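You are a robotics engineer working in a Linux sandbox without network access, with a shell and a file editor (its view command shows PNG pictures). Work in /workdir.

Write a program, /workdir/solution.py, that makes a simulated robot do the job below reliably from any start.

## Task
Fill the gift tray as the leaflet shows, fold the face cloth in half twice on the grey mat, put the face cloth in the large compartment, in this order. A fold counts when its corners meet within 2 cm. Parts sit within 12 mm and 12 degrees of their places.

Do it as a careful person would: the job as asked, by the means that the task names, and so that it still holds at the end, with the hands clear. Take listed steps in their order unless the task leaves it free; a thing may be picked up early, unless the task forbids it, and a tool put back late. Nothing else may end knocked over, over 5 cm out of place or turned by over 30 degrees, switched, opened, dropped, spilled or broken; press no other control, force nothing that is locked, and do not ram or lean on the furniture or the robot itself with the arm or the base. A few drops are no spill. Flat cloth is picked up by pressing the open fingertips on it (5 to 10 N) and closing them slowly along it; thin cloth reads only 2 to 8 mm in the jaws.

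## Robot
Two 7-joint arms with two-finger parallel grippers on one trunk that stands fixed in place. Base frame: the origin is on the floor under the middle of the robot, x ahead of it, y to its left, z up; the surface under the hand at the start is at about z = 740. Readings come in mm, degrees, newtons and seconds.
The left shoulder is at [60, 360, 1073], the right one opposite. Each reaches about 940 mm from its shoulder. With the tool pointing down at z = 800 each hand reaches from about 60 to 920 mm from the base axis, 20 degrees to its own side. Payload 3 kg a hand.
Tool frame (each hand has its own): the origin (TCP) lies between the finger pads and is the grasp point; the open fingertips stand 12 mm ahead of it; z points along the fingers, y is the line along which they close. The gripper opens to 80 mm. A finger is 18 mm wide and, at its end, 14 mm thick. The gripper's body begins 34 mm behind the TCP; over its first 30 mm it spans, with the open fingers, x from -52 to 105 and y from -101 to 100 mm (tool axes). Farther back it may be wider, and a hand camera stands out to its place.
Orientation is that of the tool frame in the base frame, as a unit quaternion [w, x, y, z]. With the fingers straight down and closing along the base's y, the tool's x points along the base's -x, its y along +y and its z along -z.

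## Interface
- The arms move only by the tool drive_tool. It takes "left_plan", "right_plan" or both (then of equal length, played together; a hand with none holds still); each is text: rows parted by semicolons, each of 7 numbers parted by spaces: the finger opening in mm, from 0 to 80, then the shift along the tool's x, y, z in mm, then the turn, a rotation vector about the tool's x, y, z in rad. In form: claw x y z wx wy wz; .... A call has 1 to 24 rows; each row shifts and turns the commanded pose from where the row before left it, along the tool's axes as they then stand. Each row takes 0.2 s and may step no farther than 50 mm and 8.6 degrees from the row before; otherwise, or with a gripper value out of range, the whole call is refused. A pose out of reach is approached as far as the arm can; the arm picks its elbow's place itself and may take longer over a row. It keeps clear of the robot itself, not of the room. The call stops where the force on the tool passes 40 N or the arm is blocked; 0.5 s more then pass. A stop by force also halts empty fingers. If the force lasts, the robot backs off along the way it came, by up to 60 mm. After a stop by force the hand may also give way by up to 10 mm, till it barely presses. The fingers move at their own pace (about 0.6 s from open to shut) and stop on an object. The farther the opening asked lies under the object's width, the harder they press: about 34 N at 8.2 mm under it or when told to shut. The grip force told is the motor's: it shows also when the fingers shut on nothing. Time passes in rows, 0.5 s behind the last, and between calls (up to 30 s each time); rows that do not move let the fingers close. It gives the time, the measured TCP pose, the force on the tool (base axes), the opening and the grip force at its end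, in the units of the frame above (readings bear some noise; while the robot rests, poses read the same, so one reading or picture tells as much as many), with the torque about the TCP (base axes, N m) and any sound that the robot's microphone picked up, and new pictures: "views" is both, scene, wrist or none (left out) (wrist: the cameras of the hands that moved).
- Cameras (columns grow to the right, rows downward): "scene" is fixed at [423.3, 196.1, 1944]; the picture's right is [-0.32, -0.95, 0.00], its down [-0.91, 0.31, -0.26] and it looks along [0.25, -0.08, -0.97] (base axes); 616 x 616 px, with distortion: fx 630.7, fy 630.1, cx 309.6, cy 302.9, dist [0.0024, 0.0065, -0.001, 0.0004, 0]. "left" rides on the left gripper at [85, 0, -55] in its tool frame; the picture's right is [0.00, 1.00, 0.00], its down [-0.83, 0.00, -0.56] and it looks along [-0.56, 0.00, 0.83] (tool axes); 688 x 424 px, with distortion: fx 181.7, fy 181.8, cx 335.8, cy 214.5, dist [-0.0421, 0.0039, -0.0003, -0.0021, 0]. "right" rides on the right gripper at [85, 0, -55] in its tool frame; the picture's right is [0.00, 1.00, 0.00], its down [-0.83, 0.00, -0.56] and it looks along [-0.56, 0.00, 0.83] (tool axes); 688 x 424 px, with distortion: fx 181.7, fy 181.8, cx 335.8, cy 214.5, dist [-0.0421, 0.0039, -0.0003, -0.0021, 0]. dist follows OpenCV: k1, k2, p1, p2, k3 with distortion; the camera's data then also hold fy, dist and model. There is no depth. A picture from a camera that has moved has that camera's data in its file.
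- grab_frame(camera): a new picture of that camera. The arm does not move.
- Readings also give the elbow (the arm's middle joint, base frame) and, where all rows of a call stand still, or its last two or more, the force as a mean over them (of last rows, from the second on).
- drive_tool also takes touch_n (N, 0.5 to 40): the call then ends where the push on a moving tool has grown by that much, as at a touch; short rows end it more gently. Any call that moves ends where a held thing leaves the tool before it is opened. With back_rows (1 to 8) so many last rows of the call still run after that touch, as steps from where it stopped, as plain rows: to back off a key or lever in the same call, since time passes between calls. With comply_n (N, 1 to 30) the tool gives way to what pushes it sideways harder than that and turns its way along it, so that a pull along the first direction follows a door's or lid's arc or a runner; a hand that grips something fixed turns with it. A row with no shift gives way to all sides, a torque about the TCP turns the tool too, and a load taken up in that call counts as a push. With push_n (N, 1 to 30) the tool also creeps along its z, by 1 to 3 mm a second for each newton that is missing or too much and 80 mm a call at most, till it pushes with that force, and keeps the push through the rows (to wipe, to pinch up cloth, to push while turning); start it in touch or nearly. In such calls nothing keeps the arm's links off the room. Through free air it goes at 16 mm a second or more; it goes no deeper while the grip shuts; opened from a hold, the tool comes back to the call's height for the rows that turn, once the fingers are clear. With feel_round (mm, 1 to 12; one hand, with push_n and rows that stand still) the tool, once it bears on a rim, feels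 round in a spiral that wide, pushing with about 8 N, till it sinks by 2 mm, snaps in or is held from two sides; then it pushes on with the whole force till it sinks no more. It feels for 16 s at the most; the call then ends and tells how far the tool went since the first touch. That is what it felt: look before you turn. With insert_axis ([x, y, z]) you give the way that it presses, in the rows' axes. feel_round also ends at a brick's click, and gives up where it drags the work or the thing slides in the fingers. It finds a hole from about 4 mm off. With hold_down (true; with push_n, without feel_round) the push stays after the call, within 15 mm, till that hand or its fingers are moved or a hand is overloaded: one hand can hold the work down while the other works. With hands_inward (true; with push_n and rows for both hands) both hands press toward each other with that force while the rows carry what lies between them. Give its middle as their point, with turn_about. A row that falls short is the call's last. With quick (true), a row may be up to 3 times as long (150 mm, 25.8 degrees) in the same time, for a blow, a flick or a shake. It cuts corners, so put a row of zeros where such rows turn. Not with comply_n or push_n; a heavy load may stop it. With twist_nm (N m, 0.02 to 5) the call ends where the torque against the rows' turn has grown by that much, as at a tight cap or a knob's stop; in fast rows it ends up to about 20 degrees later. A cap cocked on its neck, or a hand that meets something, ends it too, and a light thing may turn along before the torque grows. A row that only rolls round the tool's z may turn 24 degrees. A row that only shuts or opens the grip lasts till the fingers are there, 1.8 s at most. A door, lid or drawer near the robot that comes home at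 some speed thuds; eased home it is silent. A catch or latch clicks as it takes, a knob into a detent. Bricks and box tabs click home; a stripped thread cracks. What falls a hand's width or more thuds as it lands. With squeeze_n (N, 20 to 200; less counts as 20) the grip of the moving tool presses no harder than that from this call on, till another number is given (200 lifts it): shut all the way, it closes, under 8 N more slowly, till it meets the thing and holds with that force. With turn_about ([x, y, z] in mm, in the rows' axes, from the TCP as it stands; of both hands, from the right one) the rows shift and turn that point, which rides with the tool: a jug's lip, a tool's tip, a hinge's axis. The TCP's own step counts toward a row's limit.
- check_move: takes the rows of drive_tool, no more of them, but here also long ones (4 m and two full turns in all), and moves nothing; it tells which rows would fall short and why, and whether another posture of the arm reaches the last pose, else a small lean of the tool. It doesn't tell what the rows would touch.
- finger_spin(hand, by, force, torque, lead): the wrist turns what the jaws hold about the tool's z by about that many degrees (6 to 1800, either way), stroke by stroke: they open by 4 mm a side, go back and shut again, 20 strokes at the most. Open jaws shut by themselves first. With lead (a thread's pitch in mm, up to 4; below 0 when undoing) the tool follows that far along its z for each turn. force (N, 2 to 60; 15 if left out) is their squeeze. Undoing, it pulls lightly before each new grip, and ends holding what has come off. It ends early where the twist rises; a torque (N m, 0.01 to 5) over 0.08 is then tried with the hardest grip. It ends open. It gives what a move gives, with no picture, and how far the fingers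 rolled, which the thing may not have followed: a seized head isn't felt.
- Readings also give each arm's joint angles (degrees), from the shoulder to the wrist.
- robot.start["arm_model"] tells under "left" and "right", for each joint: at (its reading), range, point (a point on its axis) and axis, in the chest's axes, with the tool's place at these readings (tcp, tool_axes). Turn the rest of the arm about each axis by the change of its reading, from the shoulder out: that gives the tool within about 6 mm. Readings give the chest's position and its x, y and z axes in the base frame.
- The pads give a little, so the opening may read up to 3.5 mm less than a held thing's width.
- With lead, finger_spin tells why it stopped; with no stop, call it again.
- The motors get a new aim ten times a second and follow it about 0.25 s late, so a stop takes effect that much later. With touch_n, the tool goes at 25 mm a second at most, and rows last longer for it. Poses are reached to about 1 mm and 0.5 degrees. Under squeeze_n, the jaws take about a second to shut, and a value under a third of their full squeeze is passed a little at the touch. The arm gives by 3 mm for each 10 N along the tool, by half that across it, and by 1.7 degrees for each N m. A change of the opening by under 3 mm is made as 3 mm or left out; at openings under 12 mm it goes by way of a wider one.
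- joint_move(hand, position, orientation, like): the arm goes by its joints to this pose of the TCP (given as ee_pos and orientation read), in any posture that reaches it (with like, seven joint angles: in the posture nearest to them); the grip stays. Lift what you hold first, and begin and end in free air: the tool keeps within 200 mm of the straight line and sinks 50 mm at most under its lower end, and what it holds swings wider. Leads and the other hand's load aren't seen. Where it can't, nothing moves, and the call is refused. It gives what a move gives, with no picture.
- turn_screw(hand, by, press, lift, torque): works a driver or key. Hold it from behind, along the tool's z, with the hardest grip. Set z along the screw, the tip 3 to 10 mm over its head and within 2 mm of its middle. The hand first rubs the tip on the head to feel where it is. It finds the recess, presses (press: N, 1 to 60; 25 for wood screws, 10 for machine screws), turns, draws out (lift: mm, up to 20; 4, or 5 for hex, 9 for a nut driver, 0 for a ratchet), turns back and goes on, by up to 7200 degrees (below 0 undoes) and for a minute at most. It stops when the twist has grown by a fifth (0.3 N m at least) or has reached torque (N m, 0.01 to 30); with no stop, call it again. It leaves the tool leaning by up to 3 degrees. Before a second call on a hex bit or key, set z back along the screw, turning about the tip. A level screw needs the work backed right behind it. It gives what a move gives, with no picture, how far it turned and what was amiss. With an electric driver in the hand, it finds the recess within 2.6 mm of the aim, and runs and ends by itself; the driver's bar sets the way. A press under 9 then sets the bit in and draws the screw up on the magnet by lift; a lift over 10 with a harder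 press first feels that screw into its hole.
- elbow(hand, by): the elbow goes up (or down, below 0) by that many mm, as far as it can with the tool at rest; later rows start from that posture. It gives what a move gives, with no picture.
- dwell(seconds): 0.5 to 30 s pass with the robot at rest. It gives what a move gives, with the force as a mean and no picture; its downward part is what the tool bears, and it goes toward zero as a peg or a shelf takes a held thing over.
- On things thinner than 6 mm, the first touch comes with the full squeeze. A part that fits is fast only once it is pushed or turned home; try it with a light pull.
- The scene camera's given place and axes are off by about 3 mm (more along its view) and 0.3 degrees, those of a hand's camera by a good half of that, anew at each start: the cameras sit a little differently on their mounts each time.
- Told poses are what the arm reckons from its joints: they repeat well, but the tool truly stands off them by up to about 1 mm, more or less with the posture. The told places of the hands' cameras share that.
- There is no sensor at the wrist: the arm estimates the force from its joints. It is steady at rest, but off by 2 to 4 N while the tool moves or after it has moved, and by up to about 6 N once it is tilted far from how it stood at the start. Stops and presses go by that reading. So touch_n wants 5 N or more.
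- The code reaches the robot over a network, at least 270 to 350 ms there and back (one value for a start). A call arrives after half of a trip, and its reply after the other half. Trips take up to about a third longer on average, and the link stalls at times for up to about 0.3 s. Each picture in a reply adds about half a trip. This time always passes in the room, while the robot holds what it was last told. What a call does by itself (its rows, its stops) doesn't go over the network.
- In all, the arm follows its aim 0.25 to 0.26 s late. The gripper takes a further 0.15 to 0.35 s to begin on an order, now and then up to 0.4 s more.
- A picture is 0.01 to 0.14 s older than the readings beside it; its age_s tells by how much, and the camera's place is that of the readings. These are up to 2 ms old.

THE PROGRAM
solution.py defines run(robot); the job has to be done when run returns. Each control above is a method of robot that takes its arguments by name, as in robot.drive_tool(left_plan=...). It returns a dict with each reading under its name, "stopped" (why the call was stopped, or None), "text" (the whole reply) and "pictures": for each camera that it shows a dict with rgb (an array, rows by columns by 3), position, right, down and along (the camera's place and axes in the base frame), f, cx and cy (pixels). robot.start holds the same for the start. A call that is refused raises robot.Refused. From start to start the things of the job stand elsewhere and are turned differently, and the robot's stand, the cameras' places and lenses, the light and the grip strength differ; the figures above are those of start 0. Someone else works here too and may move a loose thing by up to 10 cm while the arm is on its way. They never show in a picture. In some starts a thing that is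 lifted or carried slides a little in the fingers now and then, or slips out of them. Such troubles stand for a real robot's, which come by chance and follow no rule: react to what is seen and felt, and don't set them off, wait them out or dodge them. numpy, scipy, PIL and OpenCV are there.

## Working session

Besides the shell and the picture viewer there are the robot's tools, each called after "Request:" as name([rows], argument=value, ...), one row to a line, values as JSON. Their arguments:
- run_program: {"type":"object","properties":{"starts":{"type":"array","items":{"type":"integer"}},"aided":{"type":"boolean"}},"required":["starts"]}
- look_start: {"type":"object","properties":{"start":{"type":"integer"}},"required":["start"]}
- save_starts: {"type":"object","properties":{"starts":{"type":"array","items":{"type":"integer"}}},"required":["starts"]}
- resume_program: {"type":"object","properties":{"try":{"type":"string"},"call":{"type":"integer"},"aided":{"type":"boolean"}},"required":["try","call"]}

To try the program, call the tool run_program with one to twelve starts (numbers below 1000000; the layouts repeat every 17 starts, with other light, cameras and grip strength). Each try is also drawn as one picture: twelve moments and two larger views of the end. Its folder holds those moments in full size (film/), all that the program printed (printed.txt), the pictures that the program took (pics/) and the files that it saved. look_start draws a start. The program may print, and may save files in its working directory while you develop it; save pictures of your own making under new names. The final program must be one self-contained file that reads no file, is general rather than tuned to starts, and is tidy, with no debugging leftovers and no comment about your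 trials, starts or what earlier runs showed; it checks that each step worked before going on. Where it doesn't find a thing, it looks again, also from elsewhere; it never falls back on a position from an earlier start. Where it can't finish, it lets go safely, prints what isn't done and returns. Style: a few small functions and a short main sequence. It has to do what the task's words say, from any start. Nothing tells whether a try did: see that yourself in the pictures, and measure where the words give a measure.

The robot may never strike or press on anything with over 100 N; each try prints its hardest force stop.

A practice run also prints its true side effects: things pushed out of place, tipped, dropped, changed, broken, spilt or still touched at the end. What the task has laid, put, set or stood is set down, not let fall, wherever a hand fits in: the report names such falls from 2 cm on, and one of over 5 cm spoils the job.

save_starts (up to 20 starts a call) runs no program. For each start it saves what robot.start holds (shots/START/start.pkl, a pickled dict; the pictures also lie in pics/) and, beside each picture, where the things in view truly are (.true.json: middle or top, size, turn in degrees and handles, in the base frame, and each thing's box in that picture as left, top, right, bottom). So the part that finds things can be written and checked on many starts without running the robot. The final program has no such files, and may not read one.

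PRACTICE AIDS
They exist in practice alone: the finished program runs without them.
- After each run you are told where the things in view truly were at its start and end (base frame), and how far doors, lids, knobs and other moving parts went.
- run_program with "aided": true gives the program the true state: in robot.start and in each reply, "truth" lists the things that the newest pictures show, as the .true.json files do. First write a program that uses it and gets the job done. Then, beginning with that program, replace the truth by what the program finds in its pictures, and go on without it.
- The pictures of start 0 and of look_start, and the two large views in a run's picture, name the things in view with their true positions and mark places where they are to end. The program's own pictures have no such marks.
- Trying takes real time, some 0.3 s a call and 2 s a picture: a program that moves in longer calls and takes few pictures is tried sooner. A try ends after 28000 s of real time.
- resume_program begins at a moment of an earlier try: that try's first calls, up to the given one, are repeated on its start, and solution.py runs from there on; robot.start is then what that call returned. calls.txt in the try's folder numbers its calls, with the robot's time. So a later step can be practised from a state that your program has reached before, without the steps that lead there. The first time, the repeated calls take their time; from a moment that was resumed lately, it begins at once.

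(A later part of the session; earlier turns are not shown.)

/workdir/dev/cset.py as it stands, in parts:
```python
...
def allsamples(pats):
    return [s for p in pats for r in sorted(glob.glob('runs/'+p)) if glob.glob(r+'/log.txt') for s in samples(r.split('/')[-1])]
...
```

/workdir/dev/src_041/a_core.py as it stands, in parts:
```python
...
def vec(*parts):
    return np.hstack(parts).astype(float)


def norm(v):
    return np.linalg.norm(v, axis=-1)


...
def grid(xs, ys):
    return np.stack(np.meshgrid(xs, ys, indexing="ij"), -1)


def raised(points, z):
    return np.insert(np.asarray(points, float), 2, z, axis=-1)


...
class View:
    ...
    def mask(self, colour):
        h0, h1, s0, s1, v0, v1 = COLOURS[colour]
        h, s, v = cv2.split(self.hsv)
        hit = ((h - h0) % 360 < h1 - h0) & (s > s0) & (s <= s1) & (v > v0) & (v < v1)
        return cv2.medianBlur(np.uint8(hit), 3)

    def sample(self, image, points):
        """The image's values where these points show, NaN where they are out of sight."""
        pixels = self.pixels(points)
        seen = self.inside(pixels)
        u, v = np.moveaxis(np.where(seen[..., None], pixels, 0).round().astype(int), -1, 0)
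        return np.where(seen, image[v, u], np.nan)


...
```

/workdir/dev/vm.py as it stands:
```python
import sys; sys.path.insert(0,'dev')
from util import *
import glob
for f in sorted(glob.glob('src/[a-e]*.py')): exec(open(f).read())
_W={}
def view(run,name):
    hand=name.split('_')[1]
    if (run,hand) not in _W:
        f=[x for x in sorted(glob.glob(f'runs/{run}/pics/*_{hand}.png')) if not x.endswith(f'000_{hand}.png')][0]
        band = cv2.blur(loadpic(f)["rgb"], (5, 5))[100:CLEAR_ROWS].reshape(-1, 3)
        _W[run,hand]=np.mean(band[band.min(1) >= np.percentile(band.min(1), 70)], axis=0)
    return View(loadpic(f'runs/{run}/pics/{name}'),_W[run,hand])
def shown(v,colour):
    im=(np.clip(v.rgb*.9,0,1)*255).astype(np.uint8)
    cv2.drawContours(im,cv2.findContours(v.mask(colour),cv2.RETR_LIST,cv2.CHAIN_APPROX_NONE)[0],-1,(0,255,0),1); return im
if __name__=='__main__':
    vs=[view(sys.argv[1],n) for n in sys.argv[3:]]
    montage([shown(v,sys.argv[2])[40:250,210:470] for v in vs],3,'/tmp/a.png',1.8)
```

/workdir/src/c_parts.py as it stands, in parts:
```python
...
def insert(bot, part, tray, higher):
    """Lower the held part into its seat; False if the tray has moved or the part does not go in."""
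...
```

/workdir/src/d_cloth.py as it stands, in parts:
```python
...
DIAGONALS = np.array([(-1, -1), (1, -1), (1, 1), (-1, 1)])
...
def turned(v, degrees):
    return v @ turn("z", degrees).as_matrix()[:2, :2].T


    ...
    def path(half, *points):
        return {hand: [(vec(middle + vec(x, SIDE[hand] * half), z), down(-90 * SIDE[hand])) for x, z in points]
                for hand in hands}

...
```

View /tmp/a.png

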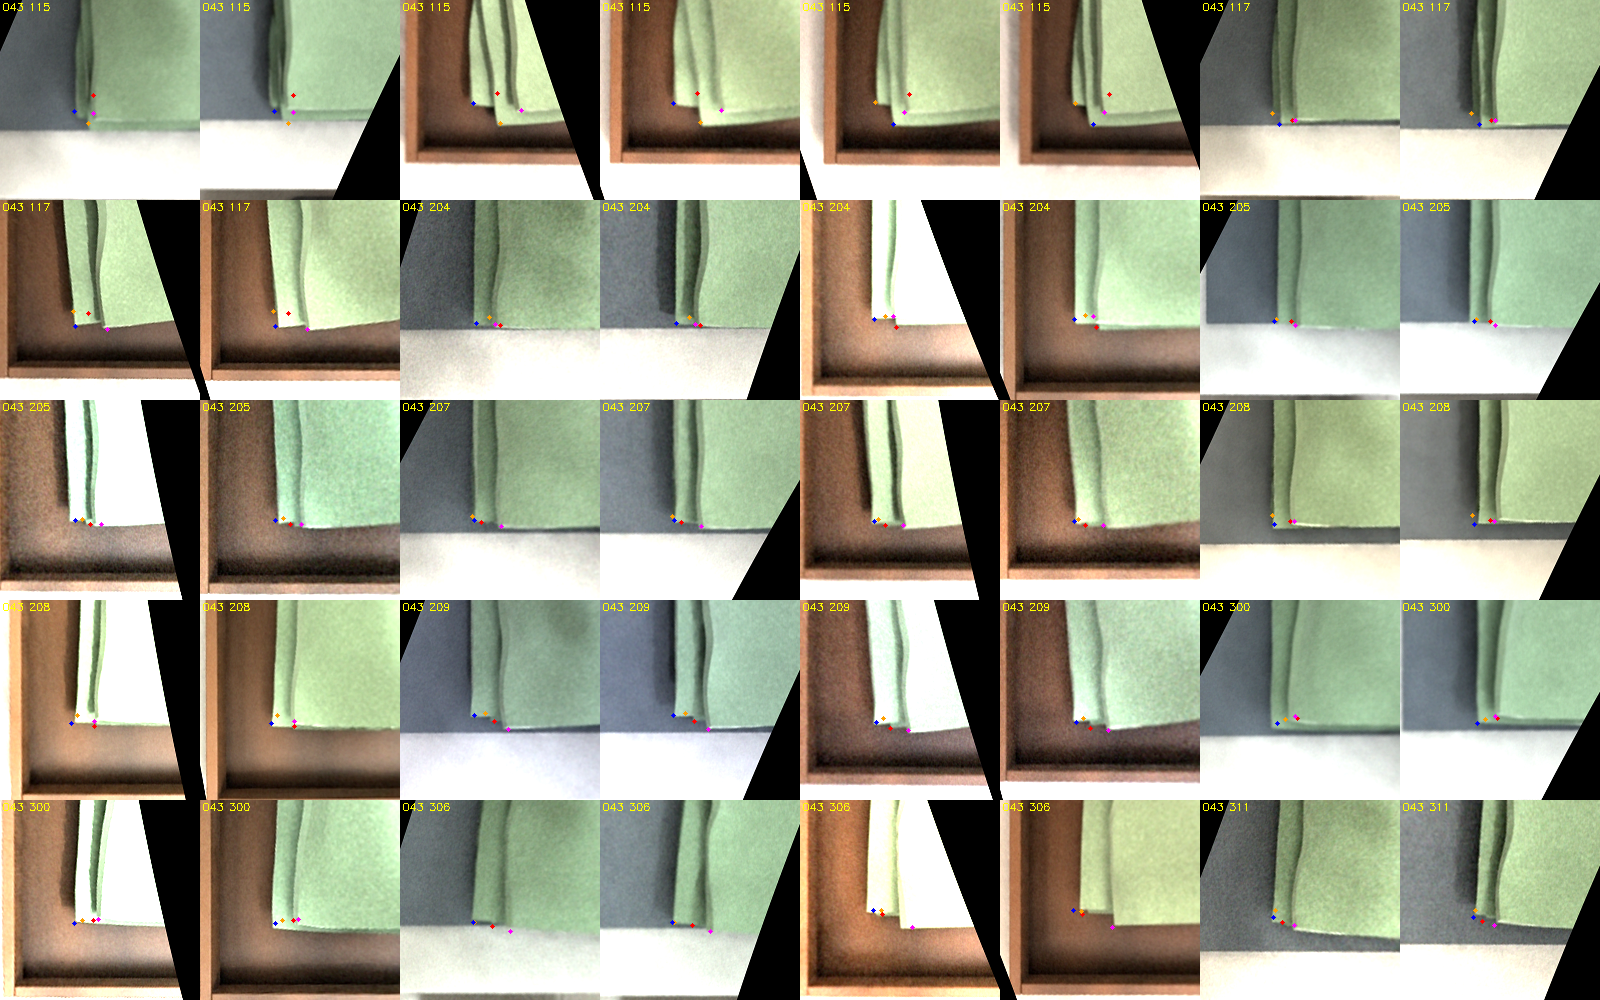

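```bash
cd /workdir && cat > dev/ev_n2.py <<'E'
import sys; sys.path.insert(0,'dev')
from cset import *
def cloth_cells(view,c,index,z):
    steps = np.arange(-32, 32.1, 0.5); cells = grid(steps, steps)
    green = view.sample(view.mask("green"), raised(c + cells * DIAGONALS[index], z)) > 0
    return cells[cv2.medianBlur(np.uint8(green), 5) > 0]
def n2(view,c,index,z,k):
    t=cloth_cells(view,c,index,z); t=t[np.all(t>-24,axis=1)]
    a,b=t[np.argmax(t@[k,1])],t[np.argmax(t@[1,k])]
    return a[0]-b[0], b[1]-a[1]
def short2(views,c,z,rows):
    inward=vec(0,-1); depths=np.arange(-8,46); found=[]
    points=c+grid(rows,depths)@np.array([turned(inward,90),inward])
    for view in views:
        profile=np.log(view.sample(view.rgb[...,1],raised(points,z)).mean(0))
        rise=np.nan_to_num(profile[4:]-profile[:-4])
        last=np.flatnonzero(np.r_[True,rise[1:]>0.065])[-1]
        found.append((depths[2+max(range(max(last-4,0),last+1),key=lambda i:rise[i])],round(float(rise[max(last-4,0):last+1].max()),2)))
    return found
for s in allsamples(sys.argv[2:]):
    if str(s['stage']) not in sys.argv[1] or len(s['true'])<2: continue
    vs=[view(s['run'],n) for n in s['names']]; T=s['true']; floor=742+4*(s['stage']==3)
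    rel=(T[1:,:2]-T[0,:2]).astype(int).tolist()
    if s['stage']==1:
        print(s['run'],s['index'],rel,'notch',np.mean([n2(v,s['c'],s['index'],750,4) for v in vs],0),np.mean([n2(v,s['c'],s['index'],750,3) for v in vs],0))
    else:
        gap=max(norm(a[:2]-b[:2]) for a in T for b in T); L=T[np.argmax(T[:,1])]
        print(s['run'],s['stage'],'gap %.0f'%gap,'yspread %d topshort %d d %d'%(np.ptp(T[:,1]),L[1]-T[-1,1],L[0]-T[:,0].min()),'notch',np.mean([n2(v,s['c'],3,floor+20,4) for v in vs],0),'short',[(int(a),b) for a,b in short2(vs,s['c'],floor+30,np.arange(12,25))],[(int(a),b) for a,b in short2(vs,s['c'],floor+30,np.arange(10,18))])
E
python3 dev/ev_n2.py 23 '043*'; python3 dev/ev_n2.py 1 '043*'
```

```text
043_start115 2 gap 15 yspread 10 topshort 8 d 6 notch [9.  7.2] short [(9, 0.67), (6, 0.82)] [(9, 0.64), (5, 0.68)]
043_start115 3 gap 22 yspread 22 topshort 22 d 10 notch [13.  14.2] short [(18, 0.85), (21, 0.33)] [(19, 0.8), (22, 0.29)]
043_start115 3 gap 19 yspread 18 topshort 14 d 11 notch [13.2 10.5] short [(15, 0.41), (12, 0.75)] [(15, 0.36), (13, 0.72)]
043_start117 2 gap 12 yspread 11 topshort 11 d 6 notch [9. 5.] short [(10, 0.57), (10, 1.01)] [(10, 0.56), (10, 0.96)]
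043_start117 3 gap 18 yspread 16 topshort 16 d 9 notch [3.2 2. ] short [(12, 0.93), (14, 0.48)] [(12, 0.92), (14, 0.52)]
043_start204 2 gap 13 yspread 13 topshort 9 d 1 notch [1.8 2.2] short [(10, 0.47), (11, 0.93)] [(10, 0.52), (11, 0.95)]
043_start204 3 gap 13 yspread 12 topshort 9 d 4 notch [ 4.8 12.8] short [(9, 0.71), (11, 0.44)] [(9, 0.66), (11, 0.44)]
043_start205 2 gap 10 yspread 10 topshort 10 d 2 notch [0.8 1. ] short [(12, 0.34), (8, 0.67)] [(12, 0.33), (8, 0.65)]
043_start205 3 gap 12 yspread 12 topshort 12 d 2 notch [1.8 2. ] short [(9, 1.15), (13, 0.35)] [(9, 1.16), (13, 0.38)]
043_start207 2 gap 14 yspread 13 topshort 13 d 5 notch [3.  2.2] short [(11, 0.4), (12, 0.73)] [(11, 0.35), (11, 0.74)]
043_start207 3 gap 13 yspread 13 topshort 13 d 2 notch [3.5 7.5] short [(12, 1.29), (14, 0.33)] [(12, 1.25), (14, 0.32)]
043_start208 2 gap 11 yspread 10 topshort 10 d 5 notch [1.8 2.8] short [(9, 0.45), (11, 0.85)] [(8, 0.4), (11, 0.81)]
043_start208 3 gap 12 yspread 12 topshort 11 d 2 notch [1. 1.] short [(11, 1.06), (9, 0.34)] [(11, 1.06), (9, 0.39)]
043_start209 2 gap 17 yspread 16 topshort 16 d 7 notch [ 7.5 18. ] short [(13, 0.41), (15, 0.83)] [(13, 0.38), (15, 0.68)]
043_start209 3 gap 16 yspread 15 topshort 15 d 4 notch [1.5 1.5] short [(14, 0.69), (14, 0.42)] [(14, 0.62), (14, 0.41)]
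043_start300 2 gap 11 yspread 11 topshort 8 d 0 notch [2.8 1.8] short [(8, 0.41), (11, 0.72)] [(7, 0.36), (11, 0.68)]
043_start300 3 gap 11 yspread 11 topshort 11 d 0 notch [2. 2.] short [(12, 1.29), (10, 0.36)] [(12, 1.27), (10, 0.4)]
043_start306 2 gap 17 yspread 17 topshort 17 d 4 notch [2.  2.2] short [(16, 0.4), (16, 0.83)] [(16, 0.38), (16, 0.79)]
043_start306 3 gap 20 yspread 18 topshort 18 d 8 notch [ 9.5 18.5] short [(13, 0.49), (19, 0.24)] [(13, 0.55), (19, 0.28)]
043_start311 2 gap 12 yspread 10 topshort 10 d 4 notch [ 5.5 12.5] short [(10, 0.51), (11, 0.93)] [(10, 0.49), (11, 0.88)]
043_start311 3 gap 10 yspread 10 topshort 10 d 4 notch [4.5 8. ] short [(11, 0.83), (12, 0.39)] [(11, 0.81), (12, 0.38)]
043_start115 3 [[-10, 8]] notch [4.  3.2] [2.8 2.2]
043_start115 0 [[-4, 18]] notch [ 8.  19.2] [2.5 1.8]
043_start117 3 [[2, 5]] notch [3.2 1.8] [2.2 1.5]
043_start117 0 [[-2, 13]] notch [1.5 1.8] [1.5 1.8]
043_start204 3 [[2, 5]] notch [3.8 7. ] [2.2 2. ]
043_start204 0 [[1, 12]] notch [2.  1.5] [2.  1.5]
043_start205 3 [[0, 4]] notch [3.8 2.2] [1.8 1.8]
043_start205 0 [[-4, 16]] notch [1.8 1.8] [1.8 1.8]
043_start207 3 [[3, 5]] notch [3.8 6.2] [3.8 6.2]
043_start207 0 [[1, 12]] notch [2.5 2. ] [1.5 1.8]
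043_start208 3 [[2, 7]] notch [2.2 2.2] [2.  1.5]
043_start208 0 [[-4, 12]] notch [ 6.5 13. ] [ 6.5 13. ]
043_start209 3 [[4, 5]] notch [5.2 6.2] [5.2 6.2]
043_start209 0 [[1, 12]] notch [2.5 1.8] [2.5 1.8]
043_start300 3 [[-1, 5]] notch [7.8 3.5] [2.2 2. ]
043_start300 0 [[-4, 12]] notch [ 7.8 13.5] [ 7.8 13.5]
043_start306 3 [[0, 6]] notch [2.5 2.2] [2.5 2.2]
043_start306 0 [[-1, 11]] notch [2.2 1.5] [2.2 1.5]
043_start311 3 [[4, 5]] notch [8. 8.] [8. 8.]
043_start311 0 [[4, 10]] notch [2.8 2.2] [1.8 2. ]
```

```bash
cd /workdir && wc -l src/*.py && cat src/d_cloth.py
```

```text
  243 src/a_core.py
  153 src/b_find.py
  349 src/c_parts.py
  365 src/d_cloth.py
   44 src/e_main.py
 1154 total
# ---------------------------------------------------------------- seeing the cloth

CLOTH = 268.0
COMPARTMENT = vec(-47, 0, -8)  # the middle of its floor in the tray
DIAGONALS = np.array([(-1, -1), (1, -1), (1, 1), (-1, 1)])
Corner = namedtuple("Corner", "flaw pos inward")
Bite = namedtuple("Bite", "edge inward yaw")


def turned(v, degrees):
    return v @ turn("z", degrees).as_matrix()[:2, :2].T


def cloth_views(bot, middle):
    """Four views from around a point of the mat."""
    views = []
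    for x in sorted((-90, 90), key=lambda x: abs(middle[0] + x - bot.pos("right")[0])):
        bot.travel({hand: (vec(middle + vec(x, 110 * side), 1010), down(-90 * side, (0, -10 * side)), 80)
                    for hand, side in SIDE.items()})
        views += [bot.look(hand) for hand in SIDE]
    return views


def cloth_outline(views, middle, z=MAT_TOP + 4):
    """The cloth's outline, anticlockwise in steps of 2 mm, and how far the views differ along it."""
    places = middle + grid(np.arange(-280, 281), np.arange(-450, 451))
    votes = np.array([view.sample(view.mask("green"), raised(places, z)) for view in views])
    in_any = np.any(votes > 0, axis=0)
    in_all = cv2.medianBlur(np.uint8(in_any & ~np.any(votes == 0, axis=0)), 5)
    contour = max(contours(in_all), key=cv2.contourArea, default=[])
    if len(contour) < 200:
        raise Failed("the face cloth was not found")
    cells = contour[:, 0, ::-1]
    length = np.cumsum(norm(cells - np.roll(cells, 4, axis=0))) / 4
    cells = cells[np.searchsorted(length, np.arange(0, length[-1], 2))]
    differ = cv2.blur(np.float32(in_any > in_all), (31, 31)) * 31
    return places[tuple(cells.T)], differ[tuple(cells.T)]


def find_cloth(bot, middle):
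    try:
        return cloth_outline(cloth_views(bot, middle), middle)
    except Failed:
        return cloth_outline(survey(bot, "left") + survey(bot, "right"), middle)


def find_corners(outline, differ):
    """Tips of the outline, best first: a true corner is square, straight-edged and lies low."""
    ahead, behind = (np.array([np.roll(outline, k * way, axis=0) - outline for k in range(4, 20)]) for way in (-1, 1))
    legs = np.r_[turned(ahead, 45), turned(behind, -45)]
    inward = legs.sum(0) / norm(legs.sum(0))[:, None]
    flaws = np.mean(abs(np.sum(legs * turned(inward, 90), axis=-1)), axis=0)
    corners = []
    for i in np.argsort(flaws):
        if flaws[i] < 11 and all(norm(outline[i] - corner.pos) > 30 for corner in corners):
            corners.append(Corner(flaws[i] + differ[i] / 4, outline[i], inward[i]))
    return sorted(corners, key=lambda corner: corner.flaw)


def share_open(outline):
    return cv2.contourArea(np.float32(outline)) / CLOTH ** 2


def oblong(outline):
    """Near right, far right, far left and near left corner of a cloth that lies about square to the robot."""
    corners = []
    for way in DIAGONALS:
        tip = outline[np.argmax(outline @ way)]
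        around = (outline - tip)[norm(outline - tip) < 26] * way
        corners.append(tip + way * (np.percentile(around, 78, axis=0) - 1))
    return np.array(corners)


def tip_of(view, corners, index, z):
    """Points of the cloth's tip at this corner, measured from the corner outward."""
    steps = np.arange(-32, 32.1, 0.5)
    cells = grid(steps, steps)
    green = view.sample(view.mask("green"), raised(corners[index] + cells * DIAGONALS[index], z)) > 0
    cloth = cells[cv2.medianBlur(np.uint8(green), 5) > 0]
    if len(cloth) < 200:
        raise Failed("the face cloth has moved")
    return cloth[cloth.sum(1) > cloth.sum(1).max() - 14]


def exact_corner(bot, corners, index, z):
    """One of the four corners as measured from straight above, and the two facing views of it."""
    hand, views = hand_for(corners, index), []
    bot.park(*set(SIDE) - {hand})
    for yaw in nearest_first(bot, hand, heading(corners[index] - shoulder(hand)[:2]) + vec(90, -90)):
        bot.travel({hand: (vec(corners[index] + 85 * towards(yaw), TRAVEL), down(yaw), 80)})
        views.append(bot.look(hand))
    offset = np.mean([np.percentile(tip_of(view, corners, index, z), 97, axis=0) for view in views], axis=0)
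    if norm(offset) > 26:
        raise Failed("the face cloth has moved")
    return corners[index] + offset * DIAGONALS[index], views


def hand_for(corners, index):
    return "left" if index > 1 and corners[index][1] > 0 else "right"


def top_shortfall(views, corners, z):
    """How far the top layer's edge, a step from shade to light, lies inside the near left corner."""
    inward, depths, found = unit(corners[0] - corners[3]), np.arange(-8, 46), []
    points = corners[3] + grid(np.arange(12, 25), depths) @ np.array([turned(inward, 90), inward])
    for view in views:
        profile = np.log(view.sample(view.rgb[..., 1], raised(points, z)).mean(0))
        rise = np.nan_to_num(profile[4:] - profile[:-4])
        last = np.flatnonzero(np.r_[True, rise[1:] > 0.065])[-1]
        found.append(depths[2 + max(range(max(last - 4, 0), last + 1), key=lambda i: rise[i])])
    return np.mean(found)


def notch(views, corners, z):
    """The size of the step that the layers' corners make where they lie side by side."""
    tips = [tip_of(view, corners, 3, z) for view in views]
    return np.mean([tip.max(0).sum() - tip.sum(1).max() for tip in tips])


def misfit(outline, depth, width):
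    """How far, at most, the outline strays from a rectangle of this size."""
    corners = oblong(outline)
    local = turned(outline - corners.mean(0), 90 - heading(corners[2:].sum(0) - corners[:2].sum(0)))
    return abs(np.max(abs(local) - vec(depth, width) / 2, axis=1)).max()


# ---------------------------------------------------------------- handling the cloth

def pinch(bot, bites, depth=36, lean=5, push=7):
    """Take each hand's bite: one finger beside the cloth's edge, the other pressed on it."""
    opening = depth + 7
    above = {hand: vec(edge + inward * (depth - opening / 2), MAT_TOP + 45) for hand, (edge, inward, _) in bites.items()}
    bot.travel({hand: (above[hand], down(bite.yaw, bite.inward * lean), opening) for hand, bite in bites.items()})
    bot.go({hand: [(above[hand] - UP * 28,)] for hand in bites}, step=4, touch_n=8)
    bot.go({hand: [()] * 5 for hand in bites}, push_n=push)
    stopped = bot.go({hand: [(bot.pos(hand) + vec(bite.inward, 0) * max(0, share - 0.1) * opening / 2, None,
                              opening * (1 - share)) for share in np.linspace(0, 1, 13)]
                      for hand, bite in bites.items()}, push_n=push, still=2)
    if stopped:
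        raise Failed(stopped)
    check_hold(bot, bites)


def check_hold(bot, hands):
    if any(bot.width(hand) < 1 for hand in hands):
        raise Failed("the face cloth is not in the fingers")


def release(bot, shifts, opening):
    """Open slowly while each hand makes its shift, then rise."""
    check_hold(bot, shifts)
    bot.go({hand: [(bot.pos(hand) + vec(shift, 0) * np.clip(share - 0.25, 0, 1), None, opening * min(share, 1))
                   for share in np.linspace(0.15, 1.25, 9)] + [(bot.pos(hand) + vec(shift, 45),)]
            for hand, shift in shifts.items()})


def slide(bot, strokes):
    """Run hand -> (spot, shift): the shut fingers press on the top layer and draw it along."""
    yaw = -90 if len(strokes) > 1 else 0
    bot.park(*set(SIDE) - set(strokes))
    bot.travel({hand: (spot + UP * 32, down(yaw * SIDE[hand]), 0) for hand, (spot, _) in strokes.items()})
    bot.go({hand: [(spot + UP * 6,)] for hand, (spot, _) in strokes.items()}, step=4, touch_n=6)
    bot.go({hand: [()] for hand in strokes}, push_n=6, still=3)
    bot.go({hand: [(bot.pos(hand) + vec(shift, 0),)] for hand, (_, shift) in strokes.items()},
           step=2, push_n=6, still=1)
    bot.go({hand: [(over(bot.pos(hand)),)] for hand in strokes}, step=20)


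def put_back(bot, middle):
    """After a mishap, lower onto the mat whatever is still held of the cloth."""
    held = [hand for hand in SIDE if bot.grip[hand] == 0 and 1 < bot.width(hand) < 20]
    if held and bot.pos(held[0])[2] > MAT_TOP + 30:
        bot.park(*set(SIDE) - set(held))
        shift = middle + vec(60, 0) - np.mean([bot.pos(hand)[:2] for hand in held], axis=0)
        bot.go({hand: [(vec(bot.pos(hand)[:2] + shift, z),) for z in (max(bot.pos(hand)[2], TRAVEL), MAT_TOP + 45)]
                for hand in held}, step=25)
    bot.go({hand: [(None, None, 70), (), (over(bot.pos(hand)),)] for hand in SIDE})


def corner_bite(corner, yaw, inset):
    """The bite at a corner for a hand whose yaw looks along the edge that it takes."""
    inward = towards(yaw + 90) * np.sign(towards(yaw + 90) @ corner.inward)
    return Bite(corner.pos + inset * corner.inward - 15 * inward, inward, yaw)


def choose_bites(outline, corners, mat, points, inset):
    """Two corners that seem to share an edge, else the best single one."""
    def feasible(hand, bite):
        grip = Pose(vec(bite.edge + 15 * bite.inward, MAT_TOP + 14), down(bite.yaw, 5 * bite.inward))
        return reachable(hand, grip, 3) and clearance(points, grip, 43) > 4

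    def off_mat(bites):
        fingers = np.array([bite.edge - 20 * bite.inward for bite in bites.values()])
        return outside(fingers, placed(mat, MAT.hull)[:, :2]).max() > 0

    scored = []
    for left, right in product(corners, repeat=2):
        line = right.pos - left.pos
        if 170 < norm(line) < CLOTH + 12 and abs(heading(line) + 90) < 58:
            across = (outline - left.pos) @ turned(unit(line), 90)
            beyond = min(across.max(), -across.min())
            flaw = left.flaw + right.flaw + beyond / 8 + abs(CLOTH - norm(line)) / 20 + abs(line[0]) / 100
            scored.append((-flaw, {"left": corner_bite(left, heading(line), inset),
                                   "right": corner_bite(right, heading(-line), inset)}))
    for corner, hand, skew in product(corners, SIDE, (45, 135, 225, 315)):
        yaw = wrap(heading(corner.inward) + skew)
        scored.append((-40 - corner.flaw - abs(yaw + 45 * SIDE[hand]) / 90, {hand: corner_bite(corner, yaw, inset)}))
    for _, bites in sorted(scored, key=lambda pair: 8 * off_mat(pair[1]) - pair[0]):
        if all(feasible(*bite) for bite in bites.items()):
            return bites
    return {}


def spread(bot, hands, middle):
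    """Let the cloth hang. Two hands draw it over the table's edge onto the mat, one lays it across."""
    def path(half, *points):
        return {hand: [(vec(middle + vec(x, SIDE[hand] * half), z), down(-90 * SIDE[hand])) for x, z in points]
                for hand in hands}

    bot.reach({hand: [(bot.pos(hand) + UP * 70,)] for hand in hands}, step=20)
    half = norm(bot.pos("left") - bot.pos("right")) / 2
    if len(hands) == 2:
        bot.reach(path(half, (-60, 980), (-235, 1040)), step=35)
        if half < 112:
            bot.go(path(150, (-235, 1040)), step=2, touch_n=6)
            half = norm(bot.pos("left") - bot.pos("right")) / 2 - 1
        bot.reach(path(half, (-235, 830), (-155, 790), (72, 775), (103, 762)), step=30)
    else:
        for half, z in ((0, 1000), (-70, 1130), (-50, 1000), (150, 790)):
            bot.reach(path(half, (-70, z)), step=35)
    release(bot, dict.fromkeys(hands, vec(20, 0)), 70)


def flatten(bot, mat, tray, middle):
    """Spread the cloth until it lies open and square about the middle, and return its corners."""
    points = np.r_[fixtures(mat, tray), placed(seat(tray, SOAP), SOAP.hull), placed(seat(tray, BALM), BALM.cap)]
    before, pulled = 0, False
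    for attempt in range(16):
        outline, differ = find_cloth(bot, middle)
        corners, tips, share = oblong(outline), find_corners(outline, differ), share_open(outline)
        astray = corners - middle - DIAGONALS * CLOTH / 2
        if max(misfit(outline, CLOTH, CLOTH), abs(astray).max() - 2) < 9 + attempt / 3:
            return np.array([exact_corner(bot, corners, index, MAT_TOP + 4)[0] for index in range(4)])
        pulled = not pulled and share > 0.86 and abs(astray).max() < 70
        if pulled:  # drawing the near corners to their places takes the ripples out
            slide(bot, {hand: (vec(corners[index] - 30 * DIAGONALS[index], MAT_TOP + 10), -astray[index])
                        for hand, index in (("right", 0), ("left", 3))})
            continue
        doubled = 0.4 < share < min(0.86, before + 0.08)  # a bite at the rim would take both layers again
        before = 0 if doubled else share
        at_rim = not doubled and choose_bites(outline, tips, mat, points, 21)
        bites = at_rim or choose_bites(outline, tips, mat, points, 46)
        if not bites:
            raise Failed("the face cloth is out of reach")
        try:
            bot.park(*set(SIDE) - set(bites))
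            pinch(bot, bites, *(() if at_rim else (21, 0, 5)))
            spread(bot, bites, middle)
        except Failed as reason:
            print(f"Looking again: {reason}")
            put_back(bot, middle)
    raise Failed("the face cloth could not be spread out")


def fold(bot, bites, ends, height):
    """Carry the pinched edge along an arch to the hands' end points and let go."""
    paths = {}
    for hand, bite in bites.items():
        start, lean = bot.pos(hand), angles(hand, bot.rot(hand))[1:]
        paths[hand] = [(start + (ends[hand] - start) * s + UP * height * (1 - abs(1 - 2 * s) ** 1.35) ** (1 / 1.35),
                        down(bite.yaw, lean * (1 - s) + 3 * s * bite.inward))
                       for s in np.sin(np.linspace(0.15, np.pi / 2, 16)) ** 2]
    bot.reach(paths)
    release(bot, {hand: 32 * bite.inward for hand, bite in bites.items()}, 64)


def folded_corners(bot, middle, size, z):
    outline, _ = cloth_outline(cloth_views(bot, middle), middle, z)
    if misfit(outline, *size) > 16:
        raise Failed("the face cloth is not neatly folded")
    return oblong(outline)


def match_corner(bot, flat, half, index, crease):
    """Slide the top layer until this near corner lies on the one below, as the outline and the crease tell."""
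    for attempt in range(4):
        half[index], half[crease] = (exact_corner(bot, half, i, MAT_TOP + 8)[0] for i in (index, crease))
        beyond, depth = flat[index][0] - half[index][0], half[crease][0] - flat[index][0]
        shift = beyond if beyond > 6 else min(0, CLOTH + 6 - 2 * depth)
        if abs(shift) < 7 + 2 * attempt and norm(half[index] - flat[index]) < 16:
            return
        slide(bot, {hand_for(half, index): (vec(flat[index] - DIAGONALS[index] * (50, 28), MAT_TOP + 12), (shift, 0))})
    raise Failed("the corners of the first fold do not meet")


def smooth_top(bot, corners, floor):
    """Draw the top one of the four layers out to the corners of the others."""
    for allowed in (18, 19, 20, 20):
        corners[3], views = exact_corner(bot, corners, 3, floor + 13)
        short, inward = top_shortfall(views, corners, floor + 26), unit(corners[0] - corners[3])
        if short < allowed:
            if np.hypot(short, notch(views, corners, floor + 13)) < 21.5:
                return
            break
        spot = corners[3] + (short + 24) * inward + 26 * turned(inward, 90)
        slide(bot, {hand_for(corners, 3): (vec(spot, floor + 24), -min(short - 7, 18) * inward)})
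    raise Failed("the corners of the second fold do not meet")


def first_fold(bot, flat):
    """Both hands lay the far corners on the near ones, a little to the left: that layer has the shorter way next."""
    inward, left = unit(flat[0] + flat[3] - flat[1] - flat[2]), unit(flat[2] - flat[1])
    bites = {"right": Bite(flat[1] + 16 * left, inward, heading(left)),
             "left": Bite(flat[2] - 16 * left, inward, heading(-left))}
    pinch(bot, bites)
    fold(bot, bites, {"right": vec(flat[0] + 28 * left - 32 * inward, MAT_TOP + 23),
                      "left": vec(flat[3] - 9 * left - 29 * inward, MAT_TOP + 23)}, 95)
    half = folded_corners(bot, flat.mean(0) + inward * CLOTH / 4, (CLOTH / 2, CLOTH), MAT_TOP + 8)
    match_corner(bot, flat, half, 3, 2)
    match_corner(bot, flat, half, 0, 1)
    return (flat[0] + half[0]) / 2, (flat[3] + half[3]) / 2


def second_fold(bot, right, left):
    """The right hand lays both layers of the near right corner on the left one."""
    inward = unit(left - right)
    back = turned(inward, -90)
    bites = {"right": Bite(right + 50 * back, inward, heading(back))}
    bot.park("left")
    pinch(bot, bites, 42, 9)
    fold(bot, bites, {"right": vec(left + 50 * back - 36 * inward, MAT_TOP + 32)}, 85)
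    corners = folded_corners(bot, left + (back - inward) * CLOTH / 4, (CLOTH / 2, CLOTH / 2), MAT_TOP + 12)
    smooth_top(bot, corners, MAT_TOP)
    if norm(corners[3] - left) > 17:
        raise Failed("the corners of the second fold do not meet")
    return corners


def take_spine(bot, corners):
    """Pinch the folded cloth lightly by its closed side, and lift that."""
    for _ in range(3):
        try:
            near, far = (exact_corner(bot, corners, index, MAT_TOP + 13)[0] for index in (0, 1))
            inward, yaw = turned(unit(far - near), 90), heading(far - near)
            pinch(bot, {"right": Bite((near + far) / 2 - 8 * inward, inward, yaw)}, 42, 9, 9)
            return bot.reach({"right": [(bot.pos("right") + vec(-10 * inward, 20),)]}, step=20)
        except Failed as reason:
            print(f"Looking again: {reason}")
            let_go(bot, "right", 50)
            corners = folded_corners(bot, corners.mean(0), (CLOTH / 2, CLOTH / 2), MAT_TOP + 12)
    raise Failed("the folded face cloth could not be taken up")


def stow(bot, corners, tray):
    """Draw the folded cloth over the tray's wall into the large compartment."""
    take_spine(bot, corners)
    way = [placed(tray, vec(-42, y, z)) for y, z in ((135, 52), (60, 48), (-26, 38), (-46, 35))]
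    bot.reach({"right": [(pos, tray.rot * down()) for pos in way]}, step=22)
    release(bot, {"right": vec(0, 12)}, 60)
    middle = placed(tray, COMPARTMENT)
    outline, _ = cloth_outline(close_views(bot, "right", middle, z=960), middle[:2], middle[2] + 12)
    within = abs(turned(outline - middle[:2], -yaw_of(tray))).max() < 94
    if not within or misfit(outline, CLOTH / 2, CLOTH / 2) > 20:
        raise Failed("the face cloth does not lie folded in the large compartment")
    smooth_top(bot, oblong(outline), middle[2])
```

```bash
cd /workdir && cat src/a_core.py src/e_main.py; cat dev/final.sh dev/build.sh
```

```text
"""Fill the gift tray, fold the face cloth twice on the mat and lay it in the tray.

Lengths are in mm and angles in degrees, all in the robot's base frame.
"""
from collections import namedtuple
from itertools import product

import cv2
import numpy as np
from scipy.optimize import least_squares
from scipy.spatial import cKDTree
from scipy.spatial.transform import Rotation as Rot

SIDE = {"left": 1, "right": -1}
TABLE, MAT_TOP, TRAVEL = 740.0, 742.0, 850.0
UP = np.array([0.0, 0.0, 1.0])
CLEAR_ROWS = 250  # the fingers show below this row of a wrist picture

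# Hue from, hue to, saturation from, to, and brightness from, to, against the white table.
COLOURS = {
    "blue": (185, 228, 0.28, 1.0, 0.06, 9.0),
    "pink": (-25, 17, 0.13, 0.50, 0.30, 9.0),
    "yellow": (36, 60, 0.48, 1.0, 0.15, 9.0),
    "green": (66, 168, 0.07, 1.0, 0.08, 9.0),
    "grey": (175, 265, 0.05, 0.30, 0.12, 0.75),
    "brown": (-20, 45, 0.14, 1.0, 0.0, 0.72),
}

Pose = namedtuple("Pose", "pos rot")


class Failed(Exception):
    """A step that could not be done."""


# ---------------------------------------------------------------- geometry

def vec(*parts):
    return np.hstack(parts).astype(float)


def norm(v):
    return np.linalg.norm(v, axis=-1)


def unit(v):
    return v / max(norm(v), 1e-9)


def grid(xs, ys):
    return np.stack(np.meshgrid(xs, ys, indexing="ij"), -1)


def raised(points, z):
    return np.insert(np.asarray(points, float), 2, z, axis=-1)


def turn(axis, degrees):
    return Rot.from_euler(axis, degrees, degrees=True)


def heading(v):
    return np.degrees(np.arctan2(v[1], v[0]))


def towards(yaw):
    return vec(np.cos(np.radians(yaw)), np.sin(np.radians(yaw)))


def wrap(angle, period=360):
    return (angle + period / 2) % period - period / 2


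def down(yaw=0.0, lean=(0, 0)):
    """Fingers down, turned by yaw, their tips then swung along the vector lean."""
    return Rot.from_rotvec([lean[1], -lean[0], 0], degrees=True) * turn("z", yaw) * turn("y", 180)


def shoulder(hand):
    return vec(60, 360 * SIDE[hand], 1073)


def spare_reach(hand, pos, rot):
    """How much farther the arm could stretch from this pose of its tool."""
    x, y, z = rot.inv().apply(shoulder(hand) - pos).T
    return 719 - np.hypot(z + 210, np.hypot(x, y) - 88)


def twist(hand, pos, rot):
    """How far the last joint stands from the middle of its range."""
    return angles(hand, rot)[0] - heading(pos - shoulder(hand)) + 45 * SIDE[hand]


def reachable(hand, pose, spare):
    return spare_reach(hand, *pose) > spare and abs(twist(hand, *pose)) < 152


# ---------------------------------------------------------------- robot

class View:
    """A wrist picture, undistorted and white-balanced."""

    def __init__(self, pic, white, offset=0):
        lens = np.array([[pic["f"], 0, pic["cx"]], [0, pic.get("fy", pic["f"]), pic["cy"]], [0, 0, 1]])
        rgb = cv2.undistort(pic["rgb"], lens, vec(pic.get("dist", np.zeros(5))))[:CLEAR_ROWS]
        self.rgb = cv2.GaussianBlur(np.float32(rgb / white), (0, 0), 0.9)
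        self.hsv = cv2.cvtColor(self.rgb, cv2.COLOR_RGB2HSV)
        self.eye = vec(pic["position"]) + offset
        self.matrix = lens @ np.array([pic["right"], pic["down"], pic["along"]])

    def pixels(self, points):
        q = (points - self.eye) @ self.matrix.T
        return q[..., :2] / np.maximum(q[..., 2:], 1)

    def ground(self, pixels, z):
        rays = np.c_[pixels, np.ones(len(pixels))] @ np.linalg.inv(self.matrix).T
        return self.eye + rays * (z - self.eye[2]) / np.minimum(rays[:, 2:], -1e-3)

    def inside(self, pixels):
        return np.all((pixels > 1) & (pixels < vec(self.hsv.shape[1::-1]) - 2), axis=-1)

    def mask(self, colour):
        h0, h1, s0, s1, v0, v1 = COLOURS[colour]
        h, s, v = cv2.split(self.hsv)
        hit = ((h - h0) % 360 < h1 - h0) & (s > s0) & (s <= s1) & (v > v0) & (v < v1)
        return cv2.medianBlur(np.uint8(hit), 3)

    def sample(self, image, points):
        """The image's values where these points show, NaN where they are out of sight."""
        pixels = self.pixels(points)
        seen = self.inside(pixels)
        u, v = np.moveaxis(np.where(seen[..., None], pixels, 0).round().astype(int), -1, 0)
        return np.where(seen, image[v, u], np.nan)


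class Bot:
    """The robot, moved by way points in the base frame."""

    def __init__(self, robot):
        self.robot, self.state = robot, robot.start
        self.grip = {hand: 80.0 for hand in SIDE}
        self.white = {}
        self.mount = {hand: np.zeros(3) for hand in SIDE}  # how far each camera sits from its told place

    def pos(self, hand):
        return vec(self.state[hand + "_ee_pos"])

    def rot(self, hand):
        return Rot.from_quat(np.roll(self.state[hand + "_orientation"], -1))

    def width(self, hand):
        return self.state[hand + "_grip_width"]

    def look(self, hand):
        pic = self.robot.grab_frame(camera=hand)["pictures"][hand]
        if hand not in self.white:
            band = cv2.blur(pic["rgb"], (5, 5))[100:CLEAR_ROWS].reshape(-1, 3)
            self.white[hand] = np.mean(band[band.min(1) >= np.percentile(band.min(1), 70)], axis=0)
        return View(pic, self.white[hand], self.rot(hand).apply(self.mount[hand]))

    def go(self, paths, step=45.0, still=0, **options):
        """Run hand -> [(pos, rot, opening), ...]; None keeps a value. Returns why it stopped."""
        now = {hand: (self.pos(hand), self.rot(hand), self.grip[hand]) for hand in paths}
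        rows = {hand: [] for hand in paths}
        for points in zip(*paths.values()):
            goal = {hand: [old if new is None else new for old, new in zip(now[hand], (*point, None, None, None))]
                    for hand, point in zip(paths, points)}
            count = max(max(norm(goal[h][0] - now[h][0]) / step,
                            norm(angles(h, goal[h][1]) - angles(h, now[h][1])) / 7) for h in paths)
            for hand in paths:
                rows[hand] += rows_between(hand, now[hand], goal[hand], max(1, int(np.ceil(count))))
            now = goal
        for hand in paths:
            self.grip[hand] = now[hand][2]
            rows[hand] += [f"{self.grip[hand]:.1f} 0 0 0 0 0 0"] * still
        for first in range(0, len(rows[hand]), 24):
            plans = {hand + "_plan": ";".join(rows[hand][first:first + 24]) for hand in paths}
            self.state = self.robot.drive_tool(**plans, **options)
            if self.state["stopped"] or "out of reach" in self.state["text"]:
                break
        return self.state["stopped"]

    def move(self, hand, pos=None, rot=None, opening=None, **options):
        return self.go({hand: [(pos, rot, opening)]}, **options)

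    def reach(self, paths, **options):
        """Like go, but fails unless every hand gets to the end of its path."""
        stopped = self.go(paths, **options)
        if stopped or any(norm(self.pos(hand) - path[-1][0]) > 20 for hand, path in paths.items()):
            raise Failed(stopped or "a place was out of reach")

    def travel(self, goals):
        """Take each empty hand to its (pos, rot, opening), going up first and over what is on the table."""
        def paths():
            return {hand: [(over(self.pos(hand)),), (over(pos), *rest), (pos,)] for hand, (pos, *rest) in goals.items()}

        self.park(*filter(self.twisted, goals))
        try:
            self.reach(paths())
        except Failed:
            if self.state["stopped"]:
                raise
            self.park(*SIDE)
            self.reach(paths())

    def twisted(self, hand):
        return any(abs(self.state[hand + "_joint angles"][joint]) > 75 for joint in (2, 4))

    def park(self, *hands):
        """Take the hands out of the way, with their elbows up and their wrists straight."""
        for hand in hands:
            spot = vec(610, 470 * SIDE[hand], 1020)
            if norm(self.pos(hand) - spot) > 60 or self.twisted(hand):
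                if self.go({hand: [(over(self.pos(hand)),), (spot, down(), 80)]}):
                    raise Failed(self.state["stopped"])
                try:
                    self.state = self.robot.joint_move(hand=hand, position=spot.tolist(), orientation=[0, 0, 1, 0],
                                                       like=[-10, 5, 0, 125, 0, 50, -10])
                except self.robot.Refused as reason:
                    raise Failed(reason)


def over(pos):
    return vec(pos[:2], max(pos[2], TRAVEL))


def angles(hand, rot):
    """The yaw and lean of down() for this orientation, the yaw within the wrist's range."""
    tips = rot.apply(UP)
    lean = unit(tips[:2]) * np.degrees(np.arccos(np.clip(-tips[2], -1, 1)))
    yaw = heading((down() * down(0, lean).inv() * rot).apply([-1, 0, 0]))
    return vec(wrap(yaw + 45 * SIDE[hand]) - 45 * SIDE[hand], lean)


def rows_between(hand, start, end, count):
    a, b = angles(hand, start[1]), angles(hand, end[1])
    rots = [down(x[0], x[1:]) for x in np.linspace(a, b, count + 1)]
    openings = np.linspace(start[2], end[2], count + 1)[1:]
    shift = (end[0] - start[0]) / count
    return [" ".join(f"{x:.5f}" for x in vec(opening, r0.inv().apply(shift), (r0.inv() * r1).as_rotvec()))
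            for opening, r0, r1 in zip(openings, rots, rots[1:])]




# ---------------------------------------------------------------- the job

def cloth_middle(mat):
    """Where to spread the cloth: on the mat, with its far corners well in reach."""
    middle = vec(mat.pos[0] - 45, 0.6 * mat.pos[1])
    spare = min(spare_reach(hand, vec(middle + vec(1, side) * CLOTH / 2, MAT_TOP), down()) for hand, side in SIDE.items())
    return middle - vec(max(0, 22 - spare), 0)


def fold_and_stow(bot, mat):
    middle = cloth_middle(mat)
    for _ in range(5):
        try:
            flat = flatten(bot, mat, find_fixture(bot, TRAY)[0], middle)
            corners = second_fold(bot, *first_fold(bot, flat))
            tray, _ = find_fixture(bot, TRAY)
            stow(bot, corners, tray)
            return tray
        except Failed as reason:
            print(f"Starting over with the face cloth: {reason}")
            put_back(bot, middle)
    raise Failed("the face cloth does not lie folded in the large compartment")


def run(robot):
    bot = Bot(robot)
    to_do = [f"put the {part.name} in the tray" for part in (DISH, SOAP, BALM)] + ["fold and put away the face cloth"]
    try:
        mat, _ = find_fixture(bot, MAT)
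        for part in (DISH, SOAP, BALM):
            fill(bot, part, mat)
            del to_do[0]
        tray = fold_and_stow(bot, mat)
        to_do = ["see that the parts still sit in the tray"]
        for part in (SOAP, BALM):
            if not in_place(close_views(bot, "right", seat(tray, part).pos), part, tray):
                fill(bot, part, mat)
        bot.park(*SIDE)
        print("Done.")
    except (Failed, robot.Refused) as reason:
        print(f"Stopped, because {reason}. Not done: {'; '.join(to_do)}.")
        free_hands(bot)
#!/bin/sh
cd /workdir && python3 - <<'PY'
import glob,ast
text="\n\n\n".join(open(f).read().strip("\n") for f in sorted(glob.glob("src/[a-e]*.py")))+"\n"
ast.parse(text)
open("solution.py","w").write(text)
print(len(text.splitlines()),"lines; longest",max(map(len,text.splitlines())))
PY
#!/bin/sh
cd /workdir && cat src/[a-e]*.py dev/$1.py dev/hook.py > solution.py && python3 -c "import ast;ast.parse(open('solution.py').read())" && python3 -m pyflakes solution.py 2>/dev/null; true
```

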